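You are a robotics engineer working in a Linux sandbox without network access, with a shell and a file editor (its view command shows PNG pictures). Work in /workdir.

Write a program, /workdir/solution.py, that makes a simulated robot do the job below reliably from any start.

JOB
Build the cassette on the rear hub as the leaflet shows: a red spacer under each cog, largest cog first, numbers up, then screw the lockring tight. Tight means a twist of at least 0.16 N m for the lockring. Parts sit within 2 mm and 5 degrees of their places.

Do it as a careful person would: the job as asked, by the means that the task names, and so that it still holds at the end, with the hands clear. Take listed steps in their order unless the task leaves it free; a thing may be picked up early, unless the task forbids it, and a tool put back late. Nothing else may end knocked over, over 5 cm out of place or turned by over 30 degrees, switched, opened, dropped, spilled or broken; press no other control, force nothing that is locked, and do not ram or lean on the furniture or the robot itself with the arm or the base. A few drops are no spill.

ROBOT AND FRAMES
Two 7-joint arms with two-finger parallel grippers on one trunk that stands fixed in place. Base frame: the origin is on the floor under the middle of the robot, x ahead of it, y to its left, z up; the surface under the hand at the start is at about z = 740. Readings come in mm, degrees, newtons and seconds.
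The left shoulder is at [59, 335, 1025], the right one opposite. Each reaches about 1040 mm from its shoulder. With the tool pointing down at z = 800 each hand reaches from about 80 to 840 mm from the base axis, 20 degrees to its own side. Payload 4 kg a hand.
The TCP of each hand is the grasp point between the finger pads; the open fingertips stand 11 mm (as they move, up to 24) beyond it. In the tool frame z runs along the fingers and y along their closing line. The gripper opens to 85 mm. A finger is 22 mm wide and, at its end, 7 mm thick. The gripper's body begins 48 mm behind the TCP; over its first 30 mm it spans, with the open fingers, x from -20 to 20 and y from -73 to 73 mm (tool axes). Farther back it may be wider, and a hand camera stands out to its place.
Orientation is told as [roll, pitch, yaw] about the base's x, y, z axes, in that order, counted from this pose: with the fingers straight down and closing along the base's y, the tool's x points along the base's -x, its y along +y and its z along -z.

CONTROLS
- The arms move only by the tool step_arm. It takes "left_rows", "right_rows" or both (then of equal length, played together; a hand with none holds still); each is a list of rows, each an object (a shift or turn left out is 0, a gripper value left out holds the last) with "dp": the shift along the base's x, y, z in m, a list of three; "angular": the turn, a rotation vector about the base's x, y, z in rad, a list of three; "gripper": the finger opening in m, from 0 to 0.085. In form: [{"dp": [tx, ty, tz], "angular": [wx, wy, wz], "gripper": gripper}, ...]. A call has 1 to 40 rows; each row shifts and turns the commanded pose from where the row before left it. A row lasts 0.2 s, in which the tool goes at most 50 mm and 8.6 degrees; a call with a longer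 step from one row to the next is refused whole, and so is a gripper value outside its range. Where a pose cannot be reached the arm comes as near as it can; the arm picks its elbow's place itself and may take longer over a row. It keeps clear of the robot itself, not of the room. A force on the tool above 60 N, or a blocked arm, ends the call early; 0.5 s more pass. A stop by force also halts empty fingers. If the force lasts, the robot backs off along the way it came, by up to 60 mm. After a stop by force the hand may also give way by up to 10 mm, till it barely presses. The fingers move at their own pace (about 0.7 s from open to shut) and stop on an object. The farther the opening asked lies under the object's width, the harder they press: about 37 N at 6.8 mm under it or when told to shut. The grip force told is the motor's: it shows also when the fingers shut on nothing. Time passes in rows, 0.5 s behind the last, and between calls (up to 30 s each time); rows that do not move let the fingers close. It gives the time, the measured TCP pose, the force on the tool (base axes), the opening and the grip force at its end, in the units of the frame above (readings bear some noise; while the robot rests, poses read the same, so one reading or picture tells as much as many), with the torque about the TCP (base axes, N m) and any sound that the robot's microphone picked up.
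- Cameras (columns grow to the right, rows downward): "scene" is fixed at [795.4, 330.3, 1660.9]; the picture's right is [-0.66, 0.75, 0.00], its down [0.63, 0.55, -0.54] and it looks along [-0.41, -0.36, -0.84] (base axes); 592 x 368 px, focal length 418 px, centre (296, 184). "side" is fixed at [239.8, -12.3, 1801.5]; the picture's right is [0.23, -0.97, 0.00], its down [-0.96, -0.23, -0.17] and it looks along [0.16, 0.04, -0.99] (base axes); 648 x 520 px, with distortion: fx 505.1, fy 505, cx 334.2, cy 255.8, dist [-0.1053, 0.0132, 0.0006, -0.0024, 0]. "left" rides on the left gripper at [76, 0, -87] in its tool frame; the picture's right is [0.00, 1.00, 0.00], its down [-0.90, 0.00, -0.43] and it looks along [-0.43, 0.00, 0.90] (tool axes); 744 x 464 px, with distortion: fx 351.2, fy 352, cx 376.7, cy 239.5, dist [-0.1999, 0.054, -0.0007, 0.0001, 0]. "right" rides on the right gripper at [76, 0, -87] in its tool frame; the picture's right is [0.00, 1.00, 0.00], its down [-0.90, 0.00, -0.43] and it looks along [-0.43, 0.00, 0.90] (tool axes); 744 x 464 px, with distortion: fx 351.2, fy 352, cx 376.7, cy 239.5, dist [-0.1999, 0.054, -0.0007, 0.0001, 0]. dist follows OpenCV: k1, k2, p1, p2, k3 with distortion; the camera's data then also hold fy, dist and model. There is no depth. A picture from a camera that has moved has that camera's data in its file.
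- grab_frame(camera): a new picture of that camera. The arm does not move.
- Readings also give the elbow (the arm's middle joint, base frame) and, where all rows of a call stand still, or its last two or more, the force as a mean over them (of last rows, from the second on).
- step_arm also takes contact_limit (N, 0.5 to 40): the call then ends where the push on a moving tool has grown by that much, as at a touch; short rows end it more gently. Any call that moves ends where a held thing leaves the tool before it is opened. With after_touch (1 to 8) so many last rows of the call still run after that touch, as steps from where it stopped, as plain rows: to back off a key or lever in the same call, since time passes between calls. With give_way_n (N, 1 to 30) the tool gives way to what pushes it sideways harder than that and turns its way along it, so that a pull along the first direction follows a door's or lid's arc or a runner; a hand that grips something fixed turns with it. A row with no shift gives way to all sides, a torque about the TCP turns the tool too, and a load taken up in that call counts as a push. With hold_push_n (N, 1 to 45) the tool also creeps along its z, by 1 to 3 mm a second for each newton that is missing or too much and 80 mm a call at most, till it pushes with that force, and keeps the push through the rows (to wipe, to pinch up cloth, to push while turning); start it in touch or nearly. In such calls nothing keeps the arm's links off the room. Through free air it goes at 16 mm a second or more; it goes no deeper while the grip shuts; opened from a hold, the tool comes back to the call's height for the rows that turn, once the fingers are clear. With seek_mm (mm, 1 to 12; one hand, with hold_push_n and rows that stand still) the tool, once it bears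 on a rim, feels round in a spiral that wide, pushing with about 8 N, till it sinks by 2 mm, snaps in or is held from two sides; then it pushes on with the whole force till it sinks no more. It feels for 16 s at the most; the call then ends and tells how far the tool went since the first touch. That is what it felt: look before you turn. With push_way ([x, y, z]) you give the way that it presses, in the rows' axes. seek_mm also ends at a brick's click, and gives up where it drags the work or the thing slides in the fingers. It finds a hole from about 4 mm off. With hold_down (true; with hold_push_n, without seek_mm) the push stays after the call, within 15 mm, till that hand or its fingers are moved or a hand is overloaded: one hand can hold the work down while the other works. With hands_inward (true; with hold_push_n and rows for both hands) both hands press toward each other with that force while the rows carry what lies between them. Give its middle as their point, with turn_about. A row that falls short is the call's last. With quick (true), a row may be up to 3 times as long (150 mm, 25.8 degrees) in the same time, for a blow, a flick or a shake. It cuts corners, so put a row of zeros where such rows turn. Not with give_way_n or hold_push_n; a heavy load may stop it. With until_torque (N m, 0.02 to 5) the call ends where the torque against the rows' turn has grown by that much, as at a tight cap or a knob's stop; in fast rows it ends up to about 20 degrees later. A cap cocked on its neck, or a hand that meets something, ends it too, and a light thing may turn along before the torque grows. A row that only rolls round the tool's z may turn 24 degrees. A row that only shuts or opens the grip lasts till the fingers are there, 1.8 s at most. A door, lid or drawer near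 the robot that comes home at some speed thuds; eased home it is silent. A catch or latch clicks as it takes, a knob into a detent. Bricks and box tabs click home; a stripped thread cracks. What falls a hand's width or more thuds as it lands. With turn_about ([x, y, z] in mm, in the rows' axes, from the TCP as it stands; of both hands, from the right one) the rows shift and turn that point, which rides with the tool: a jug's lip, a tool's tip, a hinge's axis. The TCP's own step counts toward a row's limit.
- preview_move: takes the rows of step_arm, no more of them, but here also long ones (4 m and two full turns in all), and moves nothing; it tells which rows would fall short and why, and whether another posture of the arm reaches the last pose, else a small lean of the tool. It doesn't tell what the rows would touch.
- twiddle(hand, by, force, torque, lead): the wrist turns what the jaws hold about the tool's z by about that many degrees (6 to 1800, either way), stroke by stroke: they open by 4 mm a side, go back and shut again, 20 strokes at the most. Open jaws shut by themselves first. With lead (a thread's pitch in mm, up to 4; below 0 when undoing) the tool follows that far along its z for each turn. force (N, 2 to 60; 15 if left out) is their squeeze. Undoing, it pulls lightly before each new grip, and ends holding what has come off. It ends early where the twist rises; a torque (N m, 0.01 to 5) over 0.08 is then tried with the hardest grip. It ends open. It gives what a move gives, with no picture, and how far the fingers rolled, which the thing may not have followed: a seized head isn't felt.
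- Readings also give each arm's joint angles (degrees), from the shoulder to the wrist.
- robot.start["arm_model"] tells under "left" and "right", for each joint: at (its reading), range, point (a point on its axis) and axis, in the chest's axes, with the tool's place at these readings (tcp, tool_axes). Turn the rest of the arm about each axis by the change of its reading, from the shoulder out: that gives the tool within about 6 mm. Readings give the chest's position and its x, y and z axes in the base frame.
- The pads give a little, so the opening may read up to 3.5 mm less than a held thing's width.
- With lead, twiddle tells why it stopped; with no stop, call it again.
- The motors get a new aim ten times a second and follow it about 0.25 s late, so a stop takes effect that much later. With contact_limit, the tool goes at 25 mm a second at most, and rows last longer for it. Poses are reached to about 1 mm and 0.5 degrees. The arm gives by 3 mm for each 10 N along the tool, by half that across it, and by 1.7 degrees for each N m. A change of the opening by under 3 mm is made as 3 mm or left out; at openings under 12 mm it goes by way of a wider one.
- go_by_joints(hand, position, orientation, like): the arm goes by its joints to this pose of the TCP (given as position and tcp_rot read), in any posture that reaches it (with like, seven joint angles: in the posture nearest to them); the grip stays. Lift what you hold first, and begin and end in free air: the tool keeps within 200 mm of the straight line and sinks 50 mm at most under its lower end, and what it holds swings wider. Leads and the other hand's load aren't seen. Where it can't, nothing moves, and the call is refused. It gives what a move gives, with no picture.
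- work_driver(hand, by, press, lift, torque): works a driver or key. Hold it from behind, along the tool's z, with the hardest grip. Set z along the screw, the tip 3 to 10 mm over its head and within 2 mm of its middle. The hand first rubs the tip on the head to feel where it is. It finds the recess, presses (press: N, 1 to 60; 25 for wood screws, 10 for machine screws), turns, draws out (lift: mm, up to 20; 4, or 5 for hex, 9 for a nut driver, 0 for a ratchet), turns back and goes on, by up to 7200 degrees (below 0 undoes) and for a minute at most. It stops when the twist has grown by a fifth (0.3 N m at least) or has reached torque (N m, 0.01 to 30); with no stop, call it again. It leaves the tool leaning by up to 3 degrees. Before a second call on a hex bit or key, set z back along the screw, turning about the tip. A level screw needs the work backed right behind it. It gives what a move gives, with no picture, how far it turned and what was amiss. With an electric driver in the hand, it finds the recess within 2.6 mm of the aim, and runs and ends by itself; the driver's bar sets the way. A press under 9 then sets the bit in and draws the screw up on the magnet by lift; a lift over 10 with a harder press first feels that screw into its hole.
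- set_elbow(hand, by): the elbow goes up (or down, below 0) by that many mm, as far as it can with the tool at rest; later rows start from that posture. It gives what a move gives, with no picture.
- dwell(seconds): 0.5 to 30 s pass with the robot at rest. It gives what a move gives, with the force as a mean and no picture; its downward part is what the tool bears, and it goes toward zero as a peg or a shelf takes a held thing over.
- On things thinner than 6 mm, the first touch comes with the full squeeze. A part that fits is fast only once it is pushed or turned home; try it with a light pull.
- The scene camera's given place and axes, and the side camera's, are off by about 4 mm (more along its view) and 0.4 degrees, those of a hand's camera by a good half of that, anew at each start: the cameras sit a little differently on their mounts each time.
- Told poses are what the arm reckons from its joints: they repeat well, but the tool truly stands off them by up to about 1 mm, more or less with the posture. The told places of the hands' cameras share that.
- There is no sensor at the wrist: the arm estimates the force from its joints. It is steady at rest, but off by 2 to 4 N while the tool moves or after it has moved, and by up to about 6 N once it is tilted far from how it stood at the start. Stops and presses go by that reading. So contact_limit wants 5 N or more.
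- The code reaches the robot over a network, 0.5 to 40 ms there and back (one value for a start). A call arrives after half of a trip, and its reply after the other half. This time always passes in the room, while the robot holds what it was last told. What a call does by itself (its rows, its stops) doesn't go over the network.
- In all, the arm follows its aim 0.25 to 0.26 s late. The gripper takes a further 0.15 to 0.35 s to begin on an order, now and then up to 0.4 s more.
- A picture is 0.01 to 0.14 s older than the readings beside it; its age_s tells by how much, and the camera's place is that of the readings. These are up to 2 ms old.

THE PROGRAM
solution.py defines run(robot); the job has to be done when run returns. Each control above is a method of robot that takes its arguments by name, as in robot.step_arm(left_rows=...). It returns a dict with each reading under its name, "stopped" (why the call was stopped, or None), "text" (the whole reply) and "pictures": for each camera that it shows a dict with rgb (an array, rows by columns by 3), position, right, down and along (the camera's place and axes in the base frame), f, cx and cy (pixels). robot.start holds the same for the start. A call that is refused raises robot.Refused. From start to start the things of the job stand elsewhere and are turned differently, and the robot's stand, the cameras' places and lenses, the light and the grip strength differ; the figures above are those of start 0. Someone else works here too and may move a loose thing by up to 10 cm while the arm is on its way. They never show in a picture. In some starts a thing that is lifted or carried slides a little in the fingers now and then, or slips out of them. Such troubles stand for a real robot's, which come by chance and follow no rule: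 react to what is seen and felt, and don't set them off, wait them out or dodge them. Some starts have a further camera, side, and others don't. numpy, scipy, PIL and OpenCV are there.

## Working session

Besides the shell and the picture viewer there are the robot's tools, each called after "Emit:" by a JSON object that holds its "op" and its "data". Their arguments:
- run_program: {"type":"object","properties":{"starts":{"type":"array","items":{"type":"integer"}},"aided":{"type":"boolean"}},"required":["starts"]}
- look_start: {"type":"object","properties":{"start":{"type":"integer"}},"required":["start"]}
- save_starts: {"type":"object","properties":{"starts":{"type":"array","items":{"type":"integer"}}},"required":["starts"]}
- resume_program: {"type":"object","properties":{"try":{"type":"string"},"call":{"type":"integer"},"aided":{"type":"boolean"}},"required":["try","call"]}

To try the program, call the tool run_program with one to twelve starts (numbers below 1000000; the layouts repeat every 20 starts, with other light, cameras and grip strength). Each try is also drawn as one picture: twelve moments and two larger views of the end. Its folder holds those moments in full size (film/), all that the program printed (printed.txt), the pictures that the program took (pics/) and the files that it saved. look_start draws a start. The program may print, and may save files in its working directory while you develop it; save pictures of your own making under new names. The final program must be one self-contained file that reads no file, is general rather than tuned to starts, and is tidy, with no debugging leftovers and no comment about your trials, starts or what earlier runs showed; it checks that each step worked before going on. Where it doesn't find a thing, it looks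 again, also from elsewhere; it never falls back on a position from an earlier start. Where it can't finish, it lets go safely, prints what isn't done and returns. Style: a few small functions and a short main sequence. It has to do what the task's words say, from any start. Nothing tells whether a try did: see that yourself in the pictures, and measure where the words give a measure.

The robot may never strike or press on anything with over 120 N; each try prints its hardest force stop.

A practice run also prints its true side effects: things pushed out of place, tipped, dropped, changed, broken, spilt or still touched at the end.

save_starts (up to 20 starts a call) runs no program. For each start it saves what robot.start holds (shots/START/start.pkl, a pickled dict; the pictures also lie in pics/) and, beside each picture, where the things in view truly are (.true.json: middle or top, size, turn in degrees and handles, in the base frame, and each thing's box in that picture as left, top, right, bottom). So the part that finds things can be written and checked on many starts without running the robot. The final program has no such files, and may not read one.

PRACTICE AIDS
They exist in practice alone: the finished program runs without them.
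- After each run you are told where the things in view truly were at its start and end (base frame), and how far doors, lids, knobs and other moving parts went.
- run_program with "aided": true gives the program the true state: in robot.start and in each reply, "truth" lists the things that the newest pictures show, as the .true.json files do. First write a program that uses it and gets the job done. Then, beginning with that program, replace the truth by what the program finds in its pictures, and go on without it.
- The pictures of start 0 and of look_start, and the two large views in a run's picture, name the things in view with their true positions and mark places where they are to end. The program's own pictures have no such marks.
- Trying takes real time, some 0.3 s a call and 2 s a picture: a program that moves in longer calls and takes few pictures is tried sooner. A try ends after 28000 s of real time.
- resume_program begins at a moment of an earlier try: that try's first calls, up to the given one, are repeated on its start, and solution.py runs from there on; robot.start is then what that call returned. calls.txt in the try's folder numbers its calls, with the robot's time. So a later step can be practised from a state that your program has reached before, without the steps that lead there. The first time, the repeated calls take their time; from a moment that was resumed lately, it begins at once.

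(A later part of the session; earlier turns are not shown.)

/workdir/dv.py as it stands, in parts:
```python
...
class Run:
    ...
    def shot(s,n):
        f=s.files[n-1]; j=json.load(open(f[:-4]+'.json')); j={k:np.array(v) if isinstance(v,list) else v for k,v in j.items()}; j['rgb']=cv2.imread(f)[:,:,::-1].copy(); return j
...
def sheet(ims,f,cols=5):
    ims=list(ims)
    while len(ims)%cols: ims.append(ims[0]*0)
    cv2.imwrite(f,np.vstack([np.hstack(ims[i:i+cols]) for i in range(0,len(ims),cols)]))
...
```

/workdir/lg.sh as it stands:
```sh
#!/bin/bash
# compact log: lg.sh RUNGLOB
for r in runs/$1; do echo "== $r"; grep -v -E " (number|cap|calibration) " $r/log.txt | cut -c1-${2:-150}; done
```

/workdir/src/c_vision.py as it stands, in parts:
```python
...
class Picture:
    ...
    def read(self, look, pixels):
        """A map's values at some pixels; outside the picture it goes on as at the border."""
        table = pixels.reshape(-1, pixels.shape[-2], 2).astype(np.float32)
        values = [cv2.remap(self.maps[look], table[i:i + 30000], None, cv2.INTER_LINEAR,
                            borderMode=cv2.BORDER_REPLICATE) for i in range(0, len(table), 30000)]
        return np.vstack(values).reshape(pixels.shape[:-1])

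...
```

Emit:
{"op": "run_program", "data": {"starts": [206,208,202,205,211,212,214,218,219,221]}}

```text
start 206: the program ran to its end; ended at 942 s after 602 calls; force stops 0; side effects: none; picture: runs/051_start206/film.png
truly, at the start (base frame, mm): cassette spacer middle [274.0, 257.0, 755.0], turned -90.0 degrees; twenty-one-tooth cog middle [470.0, 236.0, 761.0], turned -90.0 degrees; cassette spacer middle [274.0, 188.0, 755.0], turned -90.0 degrees; nineteen-tooth cog middle [535.0, 140.0, 761.0], turned -90.0 degrees; cassette spacer middle [274.0, 119.0, 755.0], turned -90.0 degrees; seventeen-tooth cog middle [535.0, -38.0, 761.0], turned -90.0 degrees; cassette spacer middle [274.0, 50.0, 755.0], turned -90.0 degrees; sixteen-tooth cog middle [468.0, -140.0, 761.0], turned -90.0 degrees; cassette spacer middle [274.0, -19.0, 755.0], turned -90.0 degrees; fifteen-tooth cog middle [358.0, 248.0, 761.0], turned -90.0 degrees; cassette spacer middle [274.0, -88.0, 755.0], turned -90.0 degrees; fourteen-tooth cog middle [362.0, 153.0, 761.0], turned -90.0 degrees; cassette spacer middle [274.0, -157.0, 755.0], turned -90.0 degrees; thirteen-tooth cog middle [362.0, -53.0, 761.0], turned -90.0 degrees; cassette spacer middle [342.0, 50.0, 755.0], turned -90.0 degrees; twelve-tooth cog middle [358.0, -148.0, 761.0], turned -90.0 degrees
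truly, at the end (base frame, mm): cassette spacer middle [425.0, 50.0, 862.0], turned -88.0 degrees; twenty-one-tooth cog middle [425.0, 50.0, 856.0], turned -90.0 degrees; cassette spacer middle [425.0, 50.0, 871.0], turned -90.0 degrees; nineteen-tooth cog middle [425.0, 50.0, 860.0], turned -89.0 degrees; cassette spacer middle [425.0, 50.0, 880.0], turned -90.0 degrees; seventeen-tooth cog middle [425.0, 50.0, 864.0], turned -90.0 degrees; cassette spacer middle [425.0, 50.0, 884.0], turned -90.0 degrees; sixteen-tooth cog middle [425.0, 50.0, 869.0], turned -91.0 degrees; cassette spacer middle [425.0, 50.0, 875.0], turned -91.0 degrees; fifteen-tooth cog middle [425.0, 50.0, 873.0], turned -89.0 degrees; cassette spacer middle [425.0, 50.0, 867.0], turned -89.0 degrees; fourteen-tooth cog middle [425.0, 50.0, 878.0], turned -91.0 degrees; cassette spacer middle [425.0, 50.0, 858.0], turned -87.0 degrees; thirteen-tooth cog middle [425.0, 50.0, 882.0], turned -90.0 degrees; cassette spacer middle [425.0, 50.0, 853.0], turned -90.0 degrees; twelve-tooth cog middle [425.0, 50.0, 887.0], turned -90.0 degrees
  936 The cassette is built and the lockring is tight.
sim 942 s, real 857 s, 88 pictures {'step_arm': 612, 'go_by_joints': 5, 'grab_frame': 99, 'preview_move': 6, 'twiddle': 70}

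start 208: the program ran to its end; ended at 990 s after 640 calls; force stops 0; side effects: none; picture: runs/051_start208/film.png
truly, at the start (base frame, mm): cassette spacer middle [324.0, 257.0, 755.0], turned -90.0 degrees; twenty-one-tooth cog middle [520.0, 236.0, 761.0], turned -90.0 degrees; cassette spacer middle [324.0, 188.0, 755.0], turned -90.0 degrees; nineteen-tooth cog middle [585.0, 140.0, 761.0], turned -90.0 degrees; cassette spacer middle [324.0, 119.0, 755.0], turned -90.0 degrees; seventeen-tooth cog middle [585.0, -38.0, 761.0], turned -90.0 degrees; cassette spacer middle [324.0, 50.0, 755.0], turned -90.0 degrees; sixteen-tooth cog middle [518.0, -140.0, 761.0], turned -90.0 degrees; cassette spacer middle [324.0, -19.0, 755.0], turned -90.0 degrees; fifteen-tooth cog middle [408.0, 248.0, 761.0], turned -90.0 degrees; cassette spacer middle [324.0, -88.0, 755.0], turned -90.0 degrees; fourteen-tooth cog middle [412.0, 153.0, 761.0], turned -90.0 degrees; cassette spacer middle [324.0, -157.0, 755.0], turned -90.0 degrees; thirteen-tooth cog middle [412.0, -53.0, 761.0], turned -90.0 degrees; cassette spacer middle [392.0, 50.0, 755.0], turned -90.0 degrees; twelve-tooth cog middle [408.0, -148.0, 761.0], turned -90.0 degrees
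truly, at the end (base frame, mm): cassette spacer middle [475.0, 50.0, 862.0], turned -87.0 degrees; twenty-one-tooth cog middle [475.0, 50.0, 856.0], turned -89.0 degrees; cassette spacer middle [475.0, 50.0, 871.0], turned -89.0 degrees; nineteen-tooth cog middle [475.0, 50.0, 860.0], turned -91.0 degrees; cassette spacer middle [475.0, 50.0, 880.0], turned -90.0 degrees; seventeen-tooth cog middle [475.0, 50.0, 864.0], turned -90.0 degrees; cassette spacer middle [475.0, 50.0, 884.0], turned -86.0 degrees; sixteen-tooth cog middle [475.0, 51.0, 869.0], turned -89.0 degrees; cassette spacer middle [475.0, 50.0, 875.0], turned -91.0 degrees; fifteen-tooth cog middle [475.0, 50.0, 873.0], turned -90.0 degrees; cassette spacer middle [475.0, 50.0, 867.0], turned -92.0 degrees; fourteen-tooth cog middle [475.0, 50.0, 878.0], turned -89.0 degrees; cassette spacer middle [475.0, 50.0, 858.0], turned -89.0 degrees; thirteen-tooth cog middle [475.0, 50.0, 882.0], turned -90.0 degrees; cassette spacer middle [475.0, 50.0, 853.0], turned -90.0 degrees; twelve-tooth cog middle [475.0, 51.0, 887.0], turned -90.0 degrees
  448 spacer 5: it is not seen in the fingers
  983 The cassette is built and the lockring is tight.
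sim 990 s, real 971 s, 99 pictures {'step_arm': 696, 'go_by_joints': 5, 'grab_frame': 109, 'preview_move': 6, 'twiddle': 72}

start 202: the program ran to its end; ended at 1496 s after 757 calls; force stops 0; side effects: none; picture: runs/051_start202/film.png
truly, at the start (base frame, mm): cassette spacer middle [474.0, 257.0, 755.0], turned -90.0 degrees; twenty-one-tooth cog middle [670.0, 236.0, 761.0], turned -90.0 degrees; cassette spacer middle [474.0, 188.0, 755.0], turned -90.0 degrees; nineteen-tooth cog middle [735.0, 140.0, 761.0], turned -90.0 degrees; cassette spacer middle [474.0, 119.0, 755.0], turned -90.0 degrees; seventeen-tooth cog middle [735.0, -38.0, 761.0], turned -90.0 degrees; cassette spacer middle [474.0, 50.0, 755.0], turned -90.0 degrees; sixteen-tooth cog middle [668.0, -140.0, 761.0], turned -90.0 degrees; cassette spacer middle [474.0, -19.0, 755.0], turned -90.0 degrees; fifteen-tooth cog middle [558.0, 248.0, 761.0], turned -90.0 degrees; cassette spacer middle [474.0, -88.0, 755.0], turned -90.0 degrees; fourteen-tooth cog middle [562.0, 153.0, 761.0], turned -90.0 degrees; cassette spacer middle [474.0, -157.0, 755.0], turned -90.0 degrees; thirteen-tooth cog middle [562.0, -53.0, 761.0], turned -90.0 degrees; cassette spacer middle [541.0, 51.0, 755.0], turned -91.0 degrees; twelve-tooth cog middle [558.0, -148.0, 761.0], turned -90.0 degrees
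truly, at the end (base frame, mm): cassette spacer middle [625.0, 50.0, 862.0], turned -91.0 degrees; twenty-one-tooth cog middle [625.0, 51.0, 856.0], turned -90.0 degrees; cassette spacer middle [625.0, 50.0, 871.0], turned -94.0 degrees; nineteen-tooth cog middle [625.0, 50.0, 860.0], turned -89.0 degrees; cassette spacer middle [625.0, 50.0, 880.0], turned -90.0 degrees; seventeen-tooth cog middle [625.0, 51.0, 864.0], turned -90.0 degrees; cassette spacer middle [625.0, 50.0, 884.0], turned -89.0 degrees; sixteen-tooth cog middle [625.0, 50.0, 869.0], turned -90.0 degrees; cassette spacer middle [625.0, 50.0, 875.0], turned -92.0 degrees; fifteen-tooth cog middle [625.0, 50.0, 873.0], turned -89.0 degrees; cassette spacer middle [625.0, 50.0, 867.0], turned -91.0 degrees; fourteen-tooth cog middle [625.0, 50.0, 878.0], turned -90.0 degrees; cassette spacer middle [625.0, 50.0, 858.0], turned -91.0 degrees; thirteen-tooth cog middle [625.0, 50.0, 882.0], turned -90.0 degrees; cassette spacer middle [625.0, 50.0, 853.0], turned -90.0 degrees; twelve-tooth cog middle [625.0, 51.0, 887.0], turned -90.0 degrees
 1488 Not done, as the lockring does not come tight: tightening.
sim 1496 s, real 1155 s, 87 pictures {'step_arm': 713, 'grab_frame': 92, 'go_by_joints': 3, 'preview_move': 11, 'twiddle': 274}

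start 205: the program ran to its end; ended at 976 s after 623 calls; force stops 0; side effects: none; picture: runs/051_start205/film.png
truly, at the start (base frame, mm): cassette spacer middle [424.0, 257.0, 755.0], turned -90.0 degrees; twenty-one-tooth cog middle [620.0, 236.0, 761.0], turned -90.0 degrees; cassette spacer middle [424.0, 188.0, 755.0], turned -90.0 degrees; nineteen-tooth cog middle [685.0, 140.0, 761.0], turned -90.0 degrees; cassette spacer middle [424.0, 119.0, 755.0], turned -90.0 degrees; seventeen-tooth cog middle [685.0, -38.0, 761.0], turned -90.0 degrees; cassette spacer middle [424.0, 50.0, 755.0], turned -90.0 degrees; sixteen-tooth cog middle [618.0, -140.0, 761.0], turned -90.0 degrees; cassette spacer middle [424.0, -19.0, 755.0], turned -90.0 degrees; fifteen-tooth cog middle [508.0, 248.0, 761.0], turned -90.0 degrees; cassette spacer middle [424.0, -88.0, 755.0], turned -90.0 degrees; fourteen-tooth cog middle [512.0, 153.0, 761.0], turned -90.0 degrees; cassette spacer middle [424.0, -157.0, 755.0], turned -90.0 degrees; thirteen-tooth cog middle [512.0, -53.0, 761.0], turned -90.0 degrees; cassette spacer middle [492.0, 50.0, 755.0], turned -90.0 degrees; twelve-tooth cog middle [508.0, -148.0, 761.0], turned -90.0 degrees
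truly, at the end (base frame, mm): cassette spacer middle [575.0, 50.0, 858.0], turned -91.0 degrees; twenty-one-tooth cog middle [575.0, 50.0, 856.0], turned -90.0 degrees; cassette spacer middle [575.0, 50.0, 871.0], turned -93.0 degrees; nineteen-tooth cog middle [575.0, 51.0, 860.0], turned -89.0 degrees; cassette spacer middle [575.0, 50.0, 880.0], turned -90.0 degrees; seventeen-tooth cog middle [575.0, 51.0, 864.0], turned -89.0 degrees; cassette spacer middle [575.0, 50.0, 884.0], turned -90.0 degrees; sixteen-tooth cog middle [575.0, 50.0, 869.0], turned -90.0 degrees; cassette spacer middle [575.0, 50.0, 875.0], turned -90.0 degrees; fifteen-tooth cog middle [575.0, 50.0, 873.0], turned -89.0 degrees; cassette spacer middle [575.0, 50.0, 867.0], turned -88.0 degrees; fourteen-tooth cog middle [575.0, 50.0, 878.0], turned -90.0 degrees; cassette spacer middle [575.0, 50.0, 862.0], turned -87.0 degrees; thirteen-tooth cog middle [575.0, 50.0, 882.0], turned -90.0 degrees; cassette spacer middle [575.0, 50.0, 853.0], turned -91.0 degrees; twelve-tooth cog middle [575.0, 51.0, 887.0], turned -90.0 degrees
  969 The cassette is built and the lockring is tight.
sim 976 s, real 998 s, 91 pictures {'step_arm': 747, 'grab_frame': 98, 'go_by_joints': 3, 'preview_move': 11, 'twiddle': 77}

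start 211: the program ran to its end; ended at 1115 s after 670 calls; force stops 0; side effects: none; picture: runs/051_start211/film.png
truly, at the start (base frame, mm): cassette spacer middle [274.0, 107.0, 755.0], turned -90.0 degrees; twenty-one-tooth cog middle [470.0, 86.0, 761.0], turned -90.0 degrees; cassette spacer middle [274.0, 38.0, 755.0], turned -90.0 degrees; nineteen-tooth cog middle [535.0, -10.0, 761.0], turned -90.0 degrees; cassette spacer middle [274.0, -31.0, 755.0], turned -90.0 degrees; seventeen-tooth cog middle [535.0, -188.0, 761.0], turned -90.0 degrees; cassette spacer middle [274.0, -100.0, 755.0], turned -90.0 degrees; sixteen-tooth cog middle [468.0, -290.0, 761.0], turned -90.0 degrees; cassette spacer middle [274.0, -169.0, 755.0], turned -90.0 degrees; fifteen-tooth cog middle [358.0, 98.0, 761.0], turned -90.0 degrees; cassette spacer middle [274.0, -238.0, 755.0], turned -90.0 degrees; fourteen-tooth cog middle [362.0, 3.0, 761.0], turned -90.0 degrees; cassette spacer middle [274.0, -307.0, 755.0], turned -90.0 degrees; thirteen-tooth cog middle [362.0, -203.0, 761.0], turned -90.0 degrees; cassette spacer middle [342.0, -100.0, 755.0], turned -90.0 degrees; twelve-tooth cog middle [358.0, -298.0, 761.0], turned -90.0 degrees
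truly, at the end (base frame, mm): cassette spacer middle [425.0, -100.0, 862.0], turned -90.0 degrees; twenty-one-tooth cog middle [425.0, -100.0, 856.0], turned -91.0 degrees; cassette spacer middle [425.0, -100.0, 871.0], turned -90.0 degrees; nineteen-tooth cog middle [425.0, -100.0, 860.0], turned -89.0 degrees; cassette spacer middle [425.0, -100.0, 880.0], turned -88.0 degrees; seventeen-tooth cog middle [425.0, -100.0, 864.0], turned -90.0 degrees; cassette spacer middle [425.0, -100.0, 884.0], turned -91.0 degrees; sixteen-tooth cog middle [425.0, -100.0, 869.0], turned -90.0 degrees; cassette spacer middle [425.0, -100.0, 875.0], turned -88.0 degrees; fifteen-tooth cog middle [425.0, -100.0, 873.0], turned -90.0 degrees; cassette spacer middle [425.0, -100.0, 867.0], turned -89.0 degrees; fourteen-tooth cog middle [425.0, -100.0, 878.0], turned -90.0 degrees; cassette spacer middle [425.0, -100.0, 858.0], turned -88.0 degrees; thirteen-tooth cog middle [425.0, -100.0, 882.0], turned -90.0 degrees; cassette spacer middle [425.0, -100.0, 853.0], turned -90.0 degrees; twelve-tooth cog middle [425.0, -100.0, 887.0], turned -90.0 degrees
  232 spacer 2: it is not seen in the fingers
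  757 lockring: the grasp missed
 1109 The cassette is built and the lockring is tight.
sim 1115 s, real 911 s, 97 pictures {'step_arm': 602, 'go_by_joints': 10, 'grab_frame': 117, 'preview_move': 7, 'twiddle': 101}

start 212: the program ran to its end; ended at 1033 s after 654 calls; force stops 0; side effects: none; picture: runs/051_start212/film.png
truly, at the start (base frame, mm): cassette spacer middle [274.0, 157.0, 755.0], turned -90.0 degrees; twenty-one-tooth cog middle [470.0, 136.0, 761.0], turned -90.0 degrees; cassette spacer middle [274.0, 88.0, 755.0], turned -90.0 degrees; nineteen-tooth cog middle [535.0, 40.0, 761.0], turned -90.0 degrees; cassette spacer middle [274.0, 19.0, 755.0], turned -90.0 degrees; seventeen-tooth cog middle [535.0, -138.0, 761.0], turned -90.0 degrees; cassette spacer middle [274.0, -50.0, 755.0], turned -90.0 degrees; sixteen-tooth cog middle [468.0, -240.0, 761.0], turned -90.0 degrees; cassette spacer middle [274.0, -119.0, 755.0], turned -90.0 degrees; fifteen-tooth cog middle [358.0, 148.0, 761.0], turned -85.0 degrees; cassette spacer middle [274.0, -188.0, 755.0], turned -90.0 degrees; fourteen-tooth cog middle [362.0, 53.0, 761.0], turned -90.0 degrees; cassette spacer middle [274.0, -257.0, 755.0], turned -90.0 degrees; thirteen-tooth cog middle [362.0, -153.0, 761.0], turned -90.0 degrees; cassette spacer middle [342.0, -50.0, 755.0], turned -90.0 degrees; twelve-tooth cog middle [358.0, -248.0, 761.0], turned -90.0 degrees
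truly, at the end (base frame, mm): cassette spacer middle [425.0, -50.0, 862.0], turned -91.0 degrees; twenty-one-tooth cog middle [425.0, -50.0, 856.0], turned -91.0 degrees; cassette spacer middle [425.0, -50.0, 867.0], turned -92.0 degrees; nineteen-tooth cog middle [425.0, -50.0, 860.0], turned -90.0 degrees; cassette spacer middle [425.0, -50.0, 880.0], turned -88.0 degrees; seventeen-tooth cog middle [425.0, -50.0, 864.0], turned -91.0 degrees; cassette spacer middle [425.0, -50.0, 884.0], turned -90.0 degrees; sixteen-tooth cog middle [425.0, -50.0, 869.0], turned -90.0 degrees; cassette spacer middle [425.0, -50.0, 875.0], turned -91.0 degrees; fifteen-tooth cog middle [425.0, -50.0, 873.0], turned -89.0 degrees; cassette spacer middle [425.0, -50.0, 871.0], turned -91.0 degrees; fourteen-tooth cog middle [425.0, -49.0, 878.0], turned -90.0 degrees; cassette spacer middle [425.0, -50.0, 858.0], turned -94.0 degrees; thirteen-tooth cog middle [425.0, -50.0, 882.0], turned -91.0 degrees; cassette spacer middle [425.0, -50.0, 853.0], turned -91.0 degrees; twelve-tooth cog middle [425.0, -49.0, 887.0], turned -90.0 degrees
 1024 The cassette is built and the lockring is tight.
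sim 1033 s, real 1003 s, 94 pictures {'step_arm': 736, 'go_by_joints': 5, 'grab_frame': 103, 'preview_move': 6, 'twiddle': 74}

start 214: the program ran to its end; ended at 978 s after 619 calls; force stops 0; side effects: none; picture: runs/051_start214/film.png
truly, at the start (base frame, mm): cassette spacer middle [324.0, 207.0, 755.0], turned -90.0 degrees; twenty-one-tooth cog middle [520.0, 186.0, 761.0], turned -90.0 degrees; cassette spacer middle [324.0, 138.0, 755.0], turned -90.0 degrees; nineteen-tooth cog middle [585.0, 90.0, 761.0], turned -90.0 degrees; cassette spacer middle [324.0, 69.0, 755.0], turned -90.0 degrees; seventeen-tooth cog middle [585.0, -88.0, 761.0], turned -90.0 degrees; cassette spacer middle [324.0, 0.0, 755.0], turned -90.0 degrees; sixteen-tooth cog middle [518.0, -190.0, 761.0], turned -90.0 degrees; cassette spacer middle [324.0, -69.0, 755.0], turned -90.0 degrees; fifteen-tooth cog middle [408.0, 198.0, 761.0], turned -90.0 degrees; cassette spacer middle [324.0, -138.0, 755.0], turned -90.0 degrees; fourteen-tooth cog middle [412.0, 103.0, 761.0], turned -90.0 degrees; cassette spacer middle [324.0, -207.0, 755.0], turned -90.0 degrees; thirteen-tooth cog middle [412.0, -103.0, 761.0], turned -90.0 degrees; cassette spacer middle [392.0, 0.0, 755.0], turned -90.0 degrees; twelve-tooth cog middle [408.0, -198.0, 761.0], turned -90.0 degrees
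truly, at the end (base frame, mm): cassette spacer middle [475.0, 0.0, 862.0], turned -92.0 degrees; twenty-one-tooth cog middle [475.0, 0.0, 856.0], turned -90.0 degrees; cassette spacer middle [475.0, 0.0, 867.0], turned -90.0 degrees; nineteen-tooth cog middle [475.0, 0.0, 860.0], turned -90.0 degrees; cassette spacer middle [475.0, 0.0, 875.0], turned -91.0 degrees; seventeen-tooth cog middle [475.0, 0.0, 864.0], turned -90.0 degrees; cassette spacer middle [475.0, 0.0, 884.0], turned -90.0 degrees; sixteen-tooth cog middle [475.0, 0.0, 869.0], turned -90.0 degrees; cassette spacer middle [475.0, 0.0, 880.0], turned -84.0 degrees; fifteen-tooth cog middle [475.0, 0.0, 873.0], turned -90.0 degrees; cassette spacer middle [475.0, 0.0, 871.0], turned -87.0 degrees; fourteen-tooth cog middle [475.0, 0.0, 878.0], turned -90.0 degrees; cassette spacer middle [475.0, 0.0, 858.0], turned -90.0 degrees; thirteen-tooth cog middle [475.0, 0.0, 882.0], turned -89.0 degrees; cassette spacer middle [475.0, 0.0, 853.0], turned -90.0 degrees; twelve-tooth cog middle [475.0, 0.0, 887.0], turned -90.0 degrees
  972 The cassette is built and the lockring is tight.
sim 978 s, real 851 s, 87 pictures {'step_arm': 600, 'grab_frame': 96, 'go_by_joints': 7, 'preview_move': 7, 'twiddle': 77}

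start 218: the program ran to its end; ended at 950 s after 604 calls; force stops 0; side effects: none; picture: runs/051_start218/film.png
truly, at the start (base frame, mm): cassette spacer middle [424.0, 157.0, 755.0], turned -90.0 degrees; twenty-one-tooth cog middle [620.0, 136.0, 761.0], turned -90.0 degrees; cassette spacer middle [424.0, 88.0, 755.0], turned -90.0 degrees; nineteen-tooth cog middle [685.0, 40.0, 761.0], turned -90.0 degrees; cassette spacer middle [425.0, 19.0, 755.0], turned -92.0 degrees; seventeen-tooth cog middle [685.0, -138.0, 761.0], turned -90.0 degrees; cassette spacer middle [424.0, -50.0, 755.0], turned -90.0 degrees; sixteen-tooth cog middle [618.0, -240.0, 761.0], turned -90.0 degrees; cassette spacer middle [424.0, -119.0, 755.0], turned -90.0 degrees; fifteen-tooth cog middle [508.0, 148.0, 761.0], turned -90.0 degrees; cassette spacer middle [424.0, -188.0, 755.0], turned -90.0 degrees; fourteen-tooth cog middle [512.0, 53.0, 761.0], turned -90.0 degrees; cassette spacer middle [424.0, -257.0, 755.0], turned -90.0 degrees; thirteen-tooth cog middle [512.0, -153.0, 761.0], turned -90.0 degrees; cassette spacer middle [492.0, -50.0, 755.0], turned -90.0 degrees; twelve-tooth cog middle [508.0, -248.0, 761.0], turned -90.0 degrees
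truly, at the end (base frame, mm): cassette spacer middle [575.0, -50.0, 858.0], turned -89.0 degrees; twenty-one-tooth cog middle [575.0, -49.0, 856.0], turned -91.0 degrees; cassette spacer middle [575.0, -50.0, 867.0], turned -89.0 degrees; nineteen-tooth cog middle [575.0, -49.0, 860.0], turned -90.0 degrees; cassette spacer middle [575.0, -50.0, 880.0], turned -92.0 degrees; seventeen-tooth cog middle [575.0, -50.0, 864.0], turned -89.0 degrees; cassette spacer middle [575.0, -50.0, 884.0], turned -90.0 degrees; sixteen-tooth cog middle [575.0, -50.0, 869.0], turned -90.0 degrees; cassette spacer middle [575.0, -50.0, 875.0], turned -90.0 degrees; fifteen-tooth cog middle [575.0, -49.0, 873.0], turned -90.0 degrees; cassette spacer middle [575.0, -50.0, 871.0], turned -88.0 degrees; fourteen-tooth cog middle [575.0, -50.0, 878.0], turned -90.0 degrees; cassette spacer middle [575.0, -50.0, 862.0], turned -88.0 degrees; thirteen-tooth cog middle [575.0, -49.0, 882.0], turned -89.0 degrees; cassette spacer middle [575.0, -50.0, 853.0], turned -90.0 degrees; twelve-tooth cog middle [575.0, -49.0, 887.0], turned -90.0 degrees
  943 The cassette is built and the lockring is tight.
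sim 950 s, real 829 s, 88 pictures {'step_arm': 575, 'grab_frame': 92, 'go_by_joints': 3, 'preview_move': 6, 'twiddle': 74}

start 219: the program ran to its end; ended at 1450 s after 890 calls; force stops 0; side effects: none; picture: runs/051_start219/film.png
truly, at the start (base frame, mm): cassette spacer middle [374.0, 257.0, 755.0], turned -90.0 degrees; twenty-one-tooth cog middle [570.0, 236.0, 761.0], turned -90.0 degrees; cassette spacer middle [374.0, 188.0, 755.0], turned -90.0 degrees; nineteen-tooth cog middle [635.0, 140.0, 761.0], turned -90.0 degrees; cassette spacer middle [374.0, 119.0, 755.0], turned -90.0 degrees; seventeen-tooth cog middle [635.0, -38.0, 761.0], turned -90.0 degrees; cassette spacer middle [374.0, 50.0, 755.0], turned -90.0 degrees; sixteen-tooth cog middle [568.0, -140.0, 761.0], turned -90.0 degrees; cassette spacer middle [374.0, -19.0, 755.0], turned -90.0 degrees; fifteen-tooth cog middle [458.0, 248.0, 761.0], turned -90.0 degrees; cassette spacer middle [374.0, -88.0, 755.0], turned -90.0 degrees; fourteen-tooth cog middle [462.0, 153.0, 761.0], turned -90.0 degrees; cassette spacer middle [374.0, -157.0, 755.0], turned -90.0 degrees; thirteen-tooth cog middle [462.0, -53.0, 761.0], turned -90.0 degrees; cassette spacer middle [442.0, 50.0, 755.0], turned -90.0 degrees; twelve-tooth cog middle [458.0, -148.0, 761.0], turned -90.0 degrees
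truly, at the end (base frame, mm): cassette spacer middle [525.0, 50.0, 858.0], turned -94.0 degrees; twenty-one-tooth cog middle [525.0, 51.0, 856.0], turned -90.0 degrees; cassette spacer middle [525.0, 50.0, 871.0], turned -91.0 degrees; nineteen-tooth cog middle [525.0, 50.0, 860.0], turned -90.0 degrees; cassette spacer middle [525.0, 50.0, 880.0], turned -90.0 degrees; seventeen-tooth cog middle [525.0, 50.0, 864.0], turned -90.0 degrees; cassette spacer middle [525.0, 50.0, 884.0], turned -89.0 degrees; sixteen-tooth cog middle [525.0, 50.0, 869.0], turned -90.0 degrees; cassette spacer middle [525.0, 50.0, 875.0], turned -89.0 degrees; fifteen-tooth cog middle [525.0, 50.0, 873.0], turned -90.0 degrees; cassette spacer middle [525.0, 50.0, 867.0], turned -90.0 degrees; fourteen-tooth cog middle [525.0, 50.0, 878.0], turned -90.0 degrees; cassette spacer middle [525.0, 50.0, 862.0], turned -90.0 degrees; thirteen-tooth cog middle [525.0, 50.0, 882.0], turned -90.0 degrees; cassette spacer middle [525.0, 50.0, 853.0], turned -92.0 degrees; twelve-tooth cog middle [525.0, 50.0, 887.0], turned -90.0 degrees
  209 21T cog: it slipped out of the fingers
  240 21T cog: it slipped out of the fingers
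  275 21T cog: the grasp missed
  352 21T cog: it is not seen in the fingers
  415 21T cog: it slipped out of the fingers
  488 21T cog: the grasp missed
  792 spacer 4: it is not seen in the fingers
 1444 The cassette is built and the lockring is tight.
sim 1450 s, real 1240 s, 146 pictures {'step_arm': 870, 'grab_frame': 154, 'go_by_joints': 7, 'preview_move': 16, 'twiddle': 71}

start 221: the program ran to its end; ended at 979 s after 622 calls; force stops 0; side effects: none; picture: runs/051_start221/film.png
truly, at the start (base frame, mm): cassette spacer middle [424.0, 257.0, 755.0], turned -90.0 degrees; twenty-one-tooth cog middle [620.0, 236.0, 761.0], turned -90.0 degrees; cassette spacer middle [424.0, 188.0, 755.0], turned -90.0 degrees; nineteen-tooth cog middle [685.0, 140.0, 761.0], turned -90.0 degrees; cassette spacer middle [424.0, 119.0, 755.0], turned -90.0 degrees; seventeen-tooth cog middle [685.0, -38.0, 761.0], turned -90.0 degrees; cassette spacer middle [424.0, 50.0, 755.0], turned -90.0 degrees; sixteen-tooth cog middle [618.0, -140.0, 761.0], turned -90.0 degrees; cassette spacer middle [423.0, -19.0, 755.0], turned -90.0 degrees; fifteen-tooth cog middle [508.0, 249.0, 761.0], turned -88.0 degrees; cassette spacer middle [424.0, -88.0, 755.0], turned -90.0 degrees; fourteen-tooth cog middle [512.0, 153.0, 761.0], turned -90.0 degrees; cassette spacer middle [424.0, -157.0, 755.0], turned -90.0 degrees; thirteen-tooth cog middle [512.0, -53.0, 761.0], turned -90.0 degrees; cassette spacer middle [492.0, 50.0, 755.0], turned -90.0 degrees; twelve-tooth cog middle [508.0, -148.0, 761.0], turned -90.0 degrees
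truly, at the end (base frame, mm): cassette spacer middle [575.0, 50.0, 862.0], turned -89.0 degrees; twenty-one-tooth cog middle [575.0, 50.0, 856.0], turned -91.0 degrees; cassette spacer middle [575.0, 50.0, 871.0], turned -90.0 degrees; nineteen-tooth cog middle [575.0, 50.0, 860.0], turned -90.0 degrees; cassette spacer middle [575.0, 50.0, 880.0], turned -90.0 degrees; seventeen-tooth cog middle [575.0, 50.0, 864.0], turned -90.0 degrees; cassette spacer middle [575.0, 50.0, 884.0], turned -91.0 degrees; sixteen-tooth cog middle [575.0, 50.0, 869.0], turned -91.0 degrees; cassette spacer middle [575.0, 50.0, 875.0], turned -91.0 degrees; fifteen-tooth cog middle [575.0, 50.0, 873.0], turned -90.0 degrees; cassette spacer middle [575.0, 50.0, 867.0], turned -91.0 degrees; fourteen-tooth cog middle [575.0, 50.0, 878.0], turned -90.0 degrees; cassette spacer middle [575.0, 50.0, 858.0], turned -87.0 degrees; thirteen-tooth cog middle [575.0, 50.0, 882.0], turned -90.0 degrees; cassette spacer middle [575.0, 50.0, 853.0], turned -91.0 degrees; twelve-tooth cog middle [575.0, 50.0, 887.0], turned -90.0 degrees
  973 The cassette is built and the lockring is tight.
sim 979 s, real 851 s, 90 pictures {'step_arm': 591, 'grab_frame': 97, 'go_by_joints': 6, 'preview_move': 7, 'twiddle': 71}
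```

```bash
cd /workdir; ./lg.sh 051_start202 170 | tail -38; ./lg.sh 051_start219 170 | grep -v " found " | awk '$1>125 && $1<640' | cut -c1-140
```

```text
  655 p82 down 3.48 [0.1, 0.1, -7.7]/[0.1, -0.6, -0.2]
  665 p83 seated [0.2, 0.4, -0.8]/[-0.7, 0.1, -0.0] 0.87
  665 p83 ## on the hub: 12T cog
  668 p83 plan lockring across right [653.2, -35.3, 770.7]/[-0.1, -8.6, 100.4] cost 9.67 room 5.04
  676 p85 examine lockring [654.3, -32.2, 754.3]/[-0.0, -0.0, 0.1] 0.9 [0.8865643739700317, 0.9107735753059387]
  676 p85 plan lockring across right [654.8, -35.1, 769.2]/[0.0, -10.0, 100.1] cost 8.57 room 7.26
  683 p85 picked [654.8, -35.1, 769.5]/[-0.0, -10.0, 100.4] 40.0 [-1.9, -1.6, 1.9]
  689 p86 load [-0.7, 0.6, -1.4]/[0.1, 0.1, -0.0] 0.68
  695 p86 aim [0.3, -0.5, 4.9]/[0.1, -0.2, -0.1]
  696 p86 down 1.33 [-0.1, 0.8, 2.7]/[-0.0, 0.5, -0.1]
  708 p87 seated [0.1, 0.1, -0.6]/[-0.5, -0.2, 0.0] 0.71
  708 p87 ## on the hub: lockring
  784 p87 twiddle None [625.0, 50.2, 913.3]/[-0.7, -0.3, -17.1] 60.1
  831 p87 twiddle None [624.9, 49.5, 912.3]/[0.4, 0.3, 113.0] 60.1
  840 p87 pressed 0.26 [0.3, 0.2, 1.8]
  863 p87 twists -0.08 [-0.08, -0.08, -0.17, -0.17, -0.11, -0.14, -0.07, -0.11, -0.08, -0.04, 0.03, 0.04] 21.1
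  933 p87 twiddle None [624.8, 50.0, 913.0]/[-0.2, -0.3, 114.9] 58.9
  942 p87 pressed 0.06 [0.6, -0.1, 0.7]
  965 p87 twists 0.1 [0.22, 0.17, 0.11, 0.1, 0.22, 0.12, 0.01, 0.16, 0.15, 0.07, 0.04, 0.0] 20.8
 1032 p87 twiddle None [624.3, 50.4, 913.3]/[-0.9, -0.2, 114.6] 60.1
 1042 p87 pressed -0.04 [-0.8, -1.4, 0.7]
 1064 p87 twists 0.19 [0.1, 0.11, 0.14, 0.18, 0.22, 0.17, 0.04, 0.05, 0.26, 0.37, 0.24, 0.2] 20.6
 1123 p87 twiddle None [625.0, 49.5, 912.7]/[-0.6, -0.3, 114.3] 60.1
 1132 p87 pressed -0.14 [0.7, -1.1, 1.5]
 1154 p87 twists 0.12 [0.14, 0.09, 0.15, 0.15, 0.11, 0.21, 0.08, 0.16, 0.18, 0.08, 0.04, 0.03] 19.8
 1203 p87 twiddle None [624.7, 50.4, 912.7]/[-0.1, 0.2, 114.1] 60.1
 1212 p87 pressed -0.04 [-0.1, -0.6, 0.2]
 1234 p87 twists 0.14 [0.16, 0.07, 0.16, 0.13, 0.16, 0.07, 0.01, 0.13, 0.19, 0.3, 0.26, 0.04] 20.8
 1284 p87 twiddle None [625.1, 49.7, 911.8]/[0.0, -0.4, 114.0] 60.1
 1293 p87 pressed -0.04 [0.3, -0.7, 1.7]
 1315 p87 twists 0.13 [0.09, -0.01, 0.08, 0.17, 0.23, 0.14, 0.09, 0.2, 0.22, 0.17, 0.04, -0.02] 20.9
 1366 p87 twiddle None [625.0, 50.4, 913.4]/[0.2, -0.3, 113.7] 60.1
 1375 p87 pressed -0.04 [0.5, -1.1, 0.5]
 1398 p87 twists 0.12 [0.18, 0.06, 0.17, 0.2, 0.15, 0.1, 0.04, 0.07, 0.1, 0.23, 0.13, 0.02] 20.4
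 1452 p87 twiddle the grip shut on nothing [624.1, 48.6, 918.2]/[-0.6, 0.1, 175.0] 0.0
 1464 p87 pressed 0.06 [-0.7, -1.1, 0.5]
 1487 p87 twists 0.15 [0.07, 0.05, 0.09, 0.09, 0.15, 0.19, 0.03, 0.11, 0.23, 0.27, 0.25, 0.1] 20.7
 1488 p87 ## Not done, as the lockring does not come tight: tightening.
  128 p20 picked [587.5, 244.5, 766.9]/[0.1, 0.3, 25.9] 86.4 [1.3, 1.7, 1.8]
  137 p21 load [-1.0, -0.5, 0.1]/[0.3, 0.3, 0.3] 0.86
  140 p21 aim [0.2, 1.0, -2.7]/[-0.2, 0.1, -0.1]
  142 p21 depth 5.28 [3.7, 0.8, 2.3] tips 24.58
  146 p21 down 32.58 [3.2, 0.5, -36.8]/[-0.1, -0.5, 0.5]
  153 p22 seated None 0.21
  159 p22 pressed 2.02 [0.8, -0.3, 2.4]
  163 p23 seated None 0.21
  195 p26 plan 21T cog pinched right [600.6, 32.0, 774.3]/[3.9, 23.9, -41.6] cost 16.17 room 5.0
  201 p28 examine 21T cog [623.3, 55.4, 753.1]/[-2.2, -7.4, -0.3] 0.94 [0.9995068907737732, 0.8709074854850769]
  201 p28 plan 21T cog pinched right [601.2, 32.3, 773.8]/[3.7, 23.0, -41.7] cost 15.74 room 4.45
  208 p28 picked [601.5, 32.6, 773.9]/[3.5, 22.8, -41.6] 25.9 [-1.0, 0.0, 3.6]
  209 p28 ## 21T cog: it slipped out of the fingers
  213 p29 seated None 0.17
  222 p30 plan 21T cog pinched right [603.8, 37.2, 775.2]/[0.4, -21.8, 127.8] cost 18.45 room 1.5
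  232 p32 examine 21T cog [628.3, 54.7, 752.3]/[-1.5, -7.4, -8.5] 0.95 [0.9947856664657593, 0.9058837294578552]
  232 p32 plan 21T cog pinched right [603.1, 34.6, 772.7]/[-4.3, -23.5, 130.5] cost 16.86 room 1.94
  239 p32 picked [603.1, 34.5, 773.7]/[-4.7, -23.5, 131.1] 26.4 [-2.1, 1.4, 2.9]
  240 p32 ## 21T cog: it slipped out of the fingers
  249 p33 seated None 0.19
  260 p34 plan 21T cog pinched right [606.6, 38.5, 774.2]/[3.0, 23.4, -53.2] cost 19.39 room 0.48
  267 p36 examine 21T cog [633.3, 56.7, 753.1]/[-2.6, -7.0, -11.5] 0.92 [0.977754533290863, 0.8583929538726807]
  267 p36 plan 21T cog pinched right [607.2, 38.5, 774.1]/[3.1, 23.0, -53.2] cost 19.4 room 0.04
  273 p36 picked [607.2, 38.7, 774.6]/[3.3, 22.9, -53.3] 16.3 [0.7, -0.6, 1.8]
  275 p36 ## 21T cog: the grasp missed
  280 p37 seated None 0.13
  297 p39 plan 21T cog pinched left [602.7, 70.6, 776.8]/[-4.7, 27.1, 52.5] cost 16.05 room 3.1
  304 p41 examine 21T cog [630.1, 52.1, 751.6]/[-1.2, -7.5, 3.3] 0.96 [1.0, 0.910603940486908]
  304 p41 plan 21T cog pinched left [610.6, 78.2, 772.7]/[-5.7, 24.4, 34.9] cost 22.17 room 1.12
  316 p41 picked [611.6, 77.6, 771.7]/[-5.8, 24.4, 34.9] 28.1 [-1.0, -0.7, 0.9]
  320 p42 load [1.4, -0.5, 2.9]/[0.0, -0.3, 1.2] 0.5
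  324 p42 meeting [470.0, 0.0, 1060.0]/[-90.0, 0.0, 165.6] [483.0, -41.2, 1121.4]/[95.0, -8.4, 165.5] [473.9, -21.4, 1090.7]/[-89.9, 33.1, -
  336 p42 taken [484.0, -42.3, 1121.8]/[95.3, -8.4, 165.4] [470.0, 0.1, 1059.5]/[-90.0, 0.0, 165.8] 28.1 [-4.0, -1.9, 0.9]
  352 p43 load [-1.1, 0.4, 5.1]/[-5.3, -4.0, -1.6] 0.44
  352 p43 ## 21T cog: it is not seen in the fingers
  378 p44 seated None 0.11
  401 p47 plan 21T cog pinched right [674.9, 59.4, 774.8]/[7.9, -13.3, -18.3] cost 14.18 room 5.72
  407 p49 examine 21T cog [679.8, 92.7, 755.8]/[14.2, 11.2, 11.7] 0.71 [0.5622826218605042, 0.858894407749176]
  407 p49 plan 21T cog pinched right [674.1, 59.6, 773.7]/[7.9, -13.5, -18.4] cost 14.13 room 5.8
  414 p49 picked [674.2, 59.5, 774.2]/[8.1, -13.3, -18.5] 26.4 [-0.8, 0.4, 1.3]
  415 p49 ## 21T cog: it slipped out of the fingers
  418 p50 seated None 0.12
  469 p57 plan 21T cog pinched left [661.7, 79.5, 782.0]/[3.3, 10.5, 129.2] cost 15.38 room 4.14
  479 p59 examine 21T cog [681.1, 101.1, 759.8]/[10.6, 16.9, -7.4] 0.84 [0.8505828380584717, 0.8308393955230713]
  479 p59 plan 21T cog pinched left [661.7, 78.8, 783.9]/[4.0, 10.5, 129.5] cost 14.83 room 6.13
  486 p59 picked [661.8, 78.4, 784.4]/[4.0, 10.5, 129.7] 17.3 [-0.4, -0.9, 0.7]
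  488 p59 ## 21T cog: the grasp missed
  494 p60 seated None 0.14
  542 p67 plan 21T cog pinched left [675.3, 68.7, 775.5]/[-8.2, 12.2, 159.5] cost 15.48 room 4.81
  552 p69 examine 21T cog [680.8, 101.3, 757.2]/[14.8, 11.2, 9.4] 0.84 [0.8438708186149597, 0.8347789645195007]
  552 p69 plan 21T cog pinched left [689.2, 126.4, 784.7]/[-10.8, 14.4, 166.7] cost 15.58 room 7.37
  562 p69 picked [689.4, 126.4, 785.6]/[-10.6, 14.5, 166.7] 28.1 [0.2, 0.6, 0.4]
  572 p70 load [0.4, -1.5, 0.8]/[-0.7, -0.2, -0.0] 0.74
  575 p70 aim [-0.2, -0.3, -3.2]/[0.0, 0.4, -0.0]
  577 p70 down -0.77 [0.8, -0.6, -3.4]/[0.1, -0.2, -0.0]
  590 p71 seated [-0.4, 0.1, 1.0]/[0.2, 0.2, 1.8] 0.89
  590 p71 ## on the hub: 21T cog
  590 p71 plan spacer 2 across left [373.6, 257.5, 767.9]/[1.2, -0.2, 19.9] cost 3.31 room 3.61
  595 p73 examine spacer 2 [373.9, 256.4, 759.1]/[-0.0, 0.0, -0.1] 1.0 [0.9965230822563171, 1.0]
  595 p73 plan spacer 2 across left [373.9, 256.4, 771.0]/[-0.0, 0.0, 19.9] cost 3.88 room 2.16
  602 p73 picked [374.1, 256.9, 770.9]/[0.0, 0.2, 19.9] 40.8 [-0.6, -0.3, -0.7]
  611 p74 load [0.1, -0.2, 3.8]/[0.0, 1.2, -0.3] 0.96
  613 p75 load [0.2, 0.1, 0.2]/[-0.2, 0.2, 0.0] 0.95
  615 p75 aim [-0.5, -0.9, -1.9]/[0.2, -0.1, -0.4]
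  618 p75 depth 6.23 [-3.5, -0.6, 1.2] tips 13.84
  620 p75 down 20.13 [-1.1, -0.6, -23.5]/[-0.1, 0.2, -0.0]
  625 p76 seated [-0.2, -0.0, 0.3]/[-0.3, -1.9, 0.0] 0.58
  625 p76 ## on the hub: spacer 2
  625 p76 plan 19T cog across left [633.1, 139.5, 768.1]/[-0.0, -0.1, 18.8] cost 3.28 room 7.12
  630 p78 examine 19T cog [634.5, 139.9, 763.3]/[-0.0, -0.0, 2.5] 1.0 [1.0, 0.9912411570549011]
  630 p78 plan 19T cog across left [634.5, 139.9, 766.4]/[-0.0, -0.0, 21.5] cost 3.28 room 5.68
  637 p78 picked [634.9, 139.6, 766.3]/[0.1, -0.0, 21.5] 80.9 [0.0, -0.6, 0.2]
```

```bash
cd /workdir && python - <<'EOF'
exec(open('dv.py').read())
R=Run('051_start219'); ims=[]
for n in (21,22,23,27,28,32,42,43,49):
    im=(255*(R.shot(n)['rgb']/255)**.8).astype(np.uint8)[:,:,::-1].copy(); im=cv2.resize(im,(558,348),interpolation=cv2.INTER_AREA); cv2.putText(im,'p%d'%n,(5,20),0,.7,(0,255,255),2); ims.append(im)
sheet(ims,'v/a.png',3)
EOF
awk '$1>=136 && $1<=160' runs/051_start219/joints.txt | sed -e 's/ r \[.*E \[[^]]*\]//' | cut -c1-170
```

```text
  137 step_ l [544, 58, 900] J [20, 42, -18, 75, 13, 66, 116] E [326, 242, 1339] 
  138 step_ l [545, 59, 898] J [19, 42, -18, 75, 13, 65, 116] E [326, 245, 1340] 
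  139 step_ l [544, 59, 896] J [19, 42, -18, 76, 13, 64, 116] E [327, 244, 1339] 
  140 step_ l [544, 60, 896] J [19, 42, -18, 76, 13, 64, 116] E [327, 245, 1339] 
  142 step_ l [546, 60, 889] J [19, 42, -18, 76, 13, 63, 115] E [327, 243, 1338] 
  146 step_ l [547, 60, 862] J [19, 44, -18, 78, 14, 59, 115] E [337, 239, 1328] 
  148 step_ l [558, 67, 860] J [18, 45, -18, 76, 14, 60, 116] E [344, 242, 1323] 
  150 step_ l [558, 67, 860] J [18, 45, -18, 76, 14, 60, 116] E [344, 242, 1323] 
  151 step_ l [558, 67, 870] J [18, 44, -18, 76, 14, 61, 116] E [341, 244, 1326] 
  152 step_ l [558, 66, 940] J [18, 40, -19, 70, 13, 71, 117] E [320, 253, 1347] 
  153 step_ l [526, 50, 940] J [18, 39, -25, 74, 16, 71, 137] E [313, 255, 1353] 
  155 step_ l [525, 48, 939] J [18, 39, -25, 74, 16, 70, 137] E [313, 255, 1353] 
  156 step_ l [525, 48, 939] J [18, 39, -25, 74, 16, 70, 137] E [313, 255, 1353] 
  159 step_ l [525, 51, 919] J [18, 40, -24, 76, 17, 68, 137] E [319, 254, 1348] stopped in row 14 (left hand): the force on the tool changed by as much as was asked; the
```

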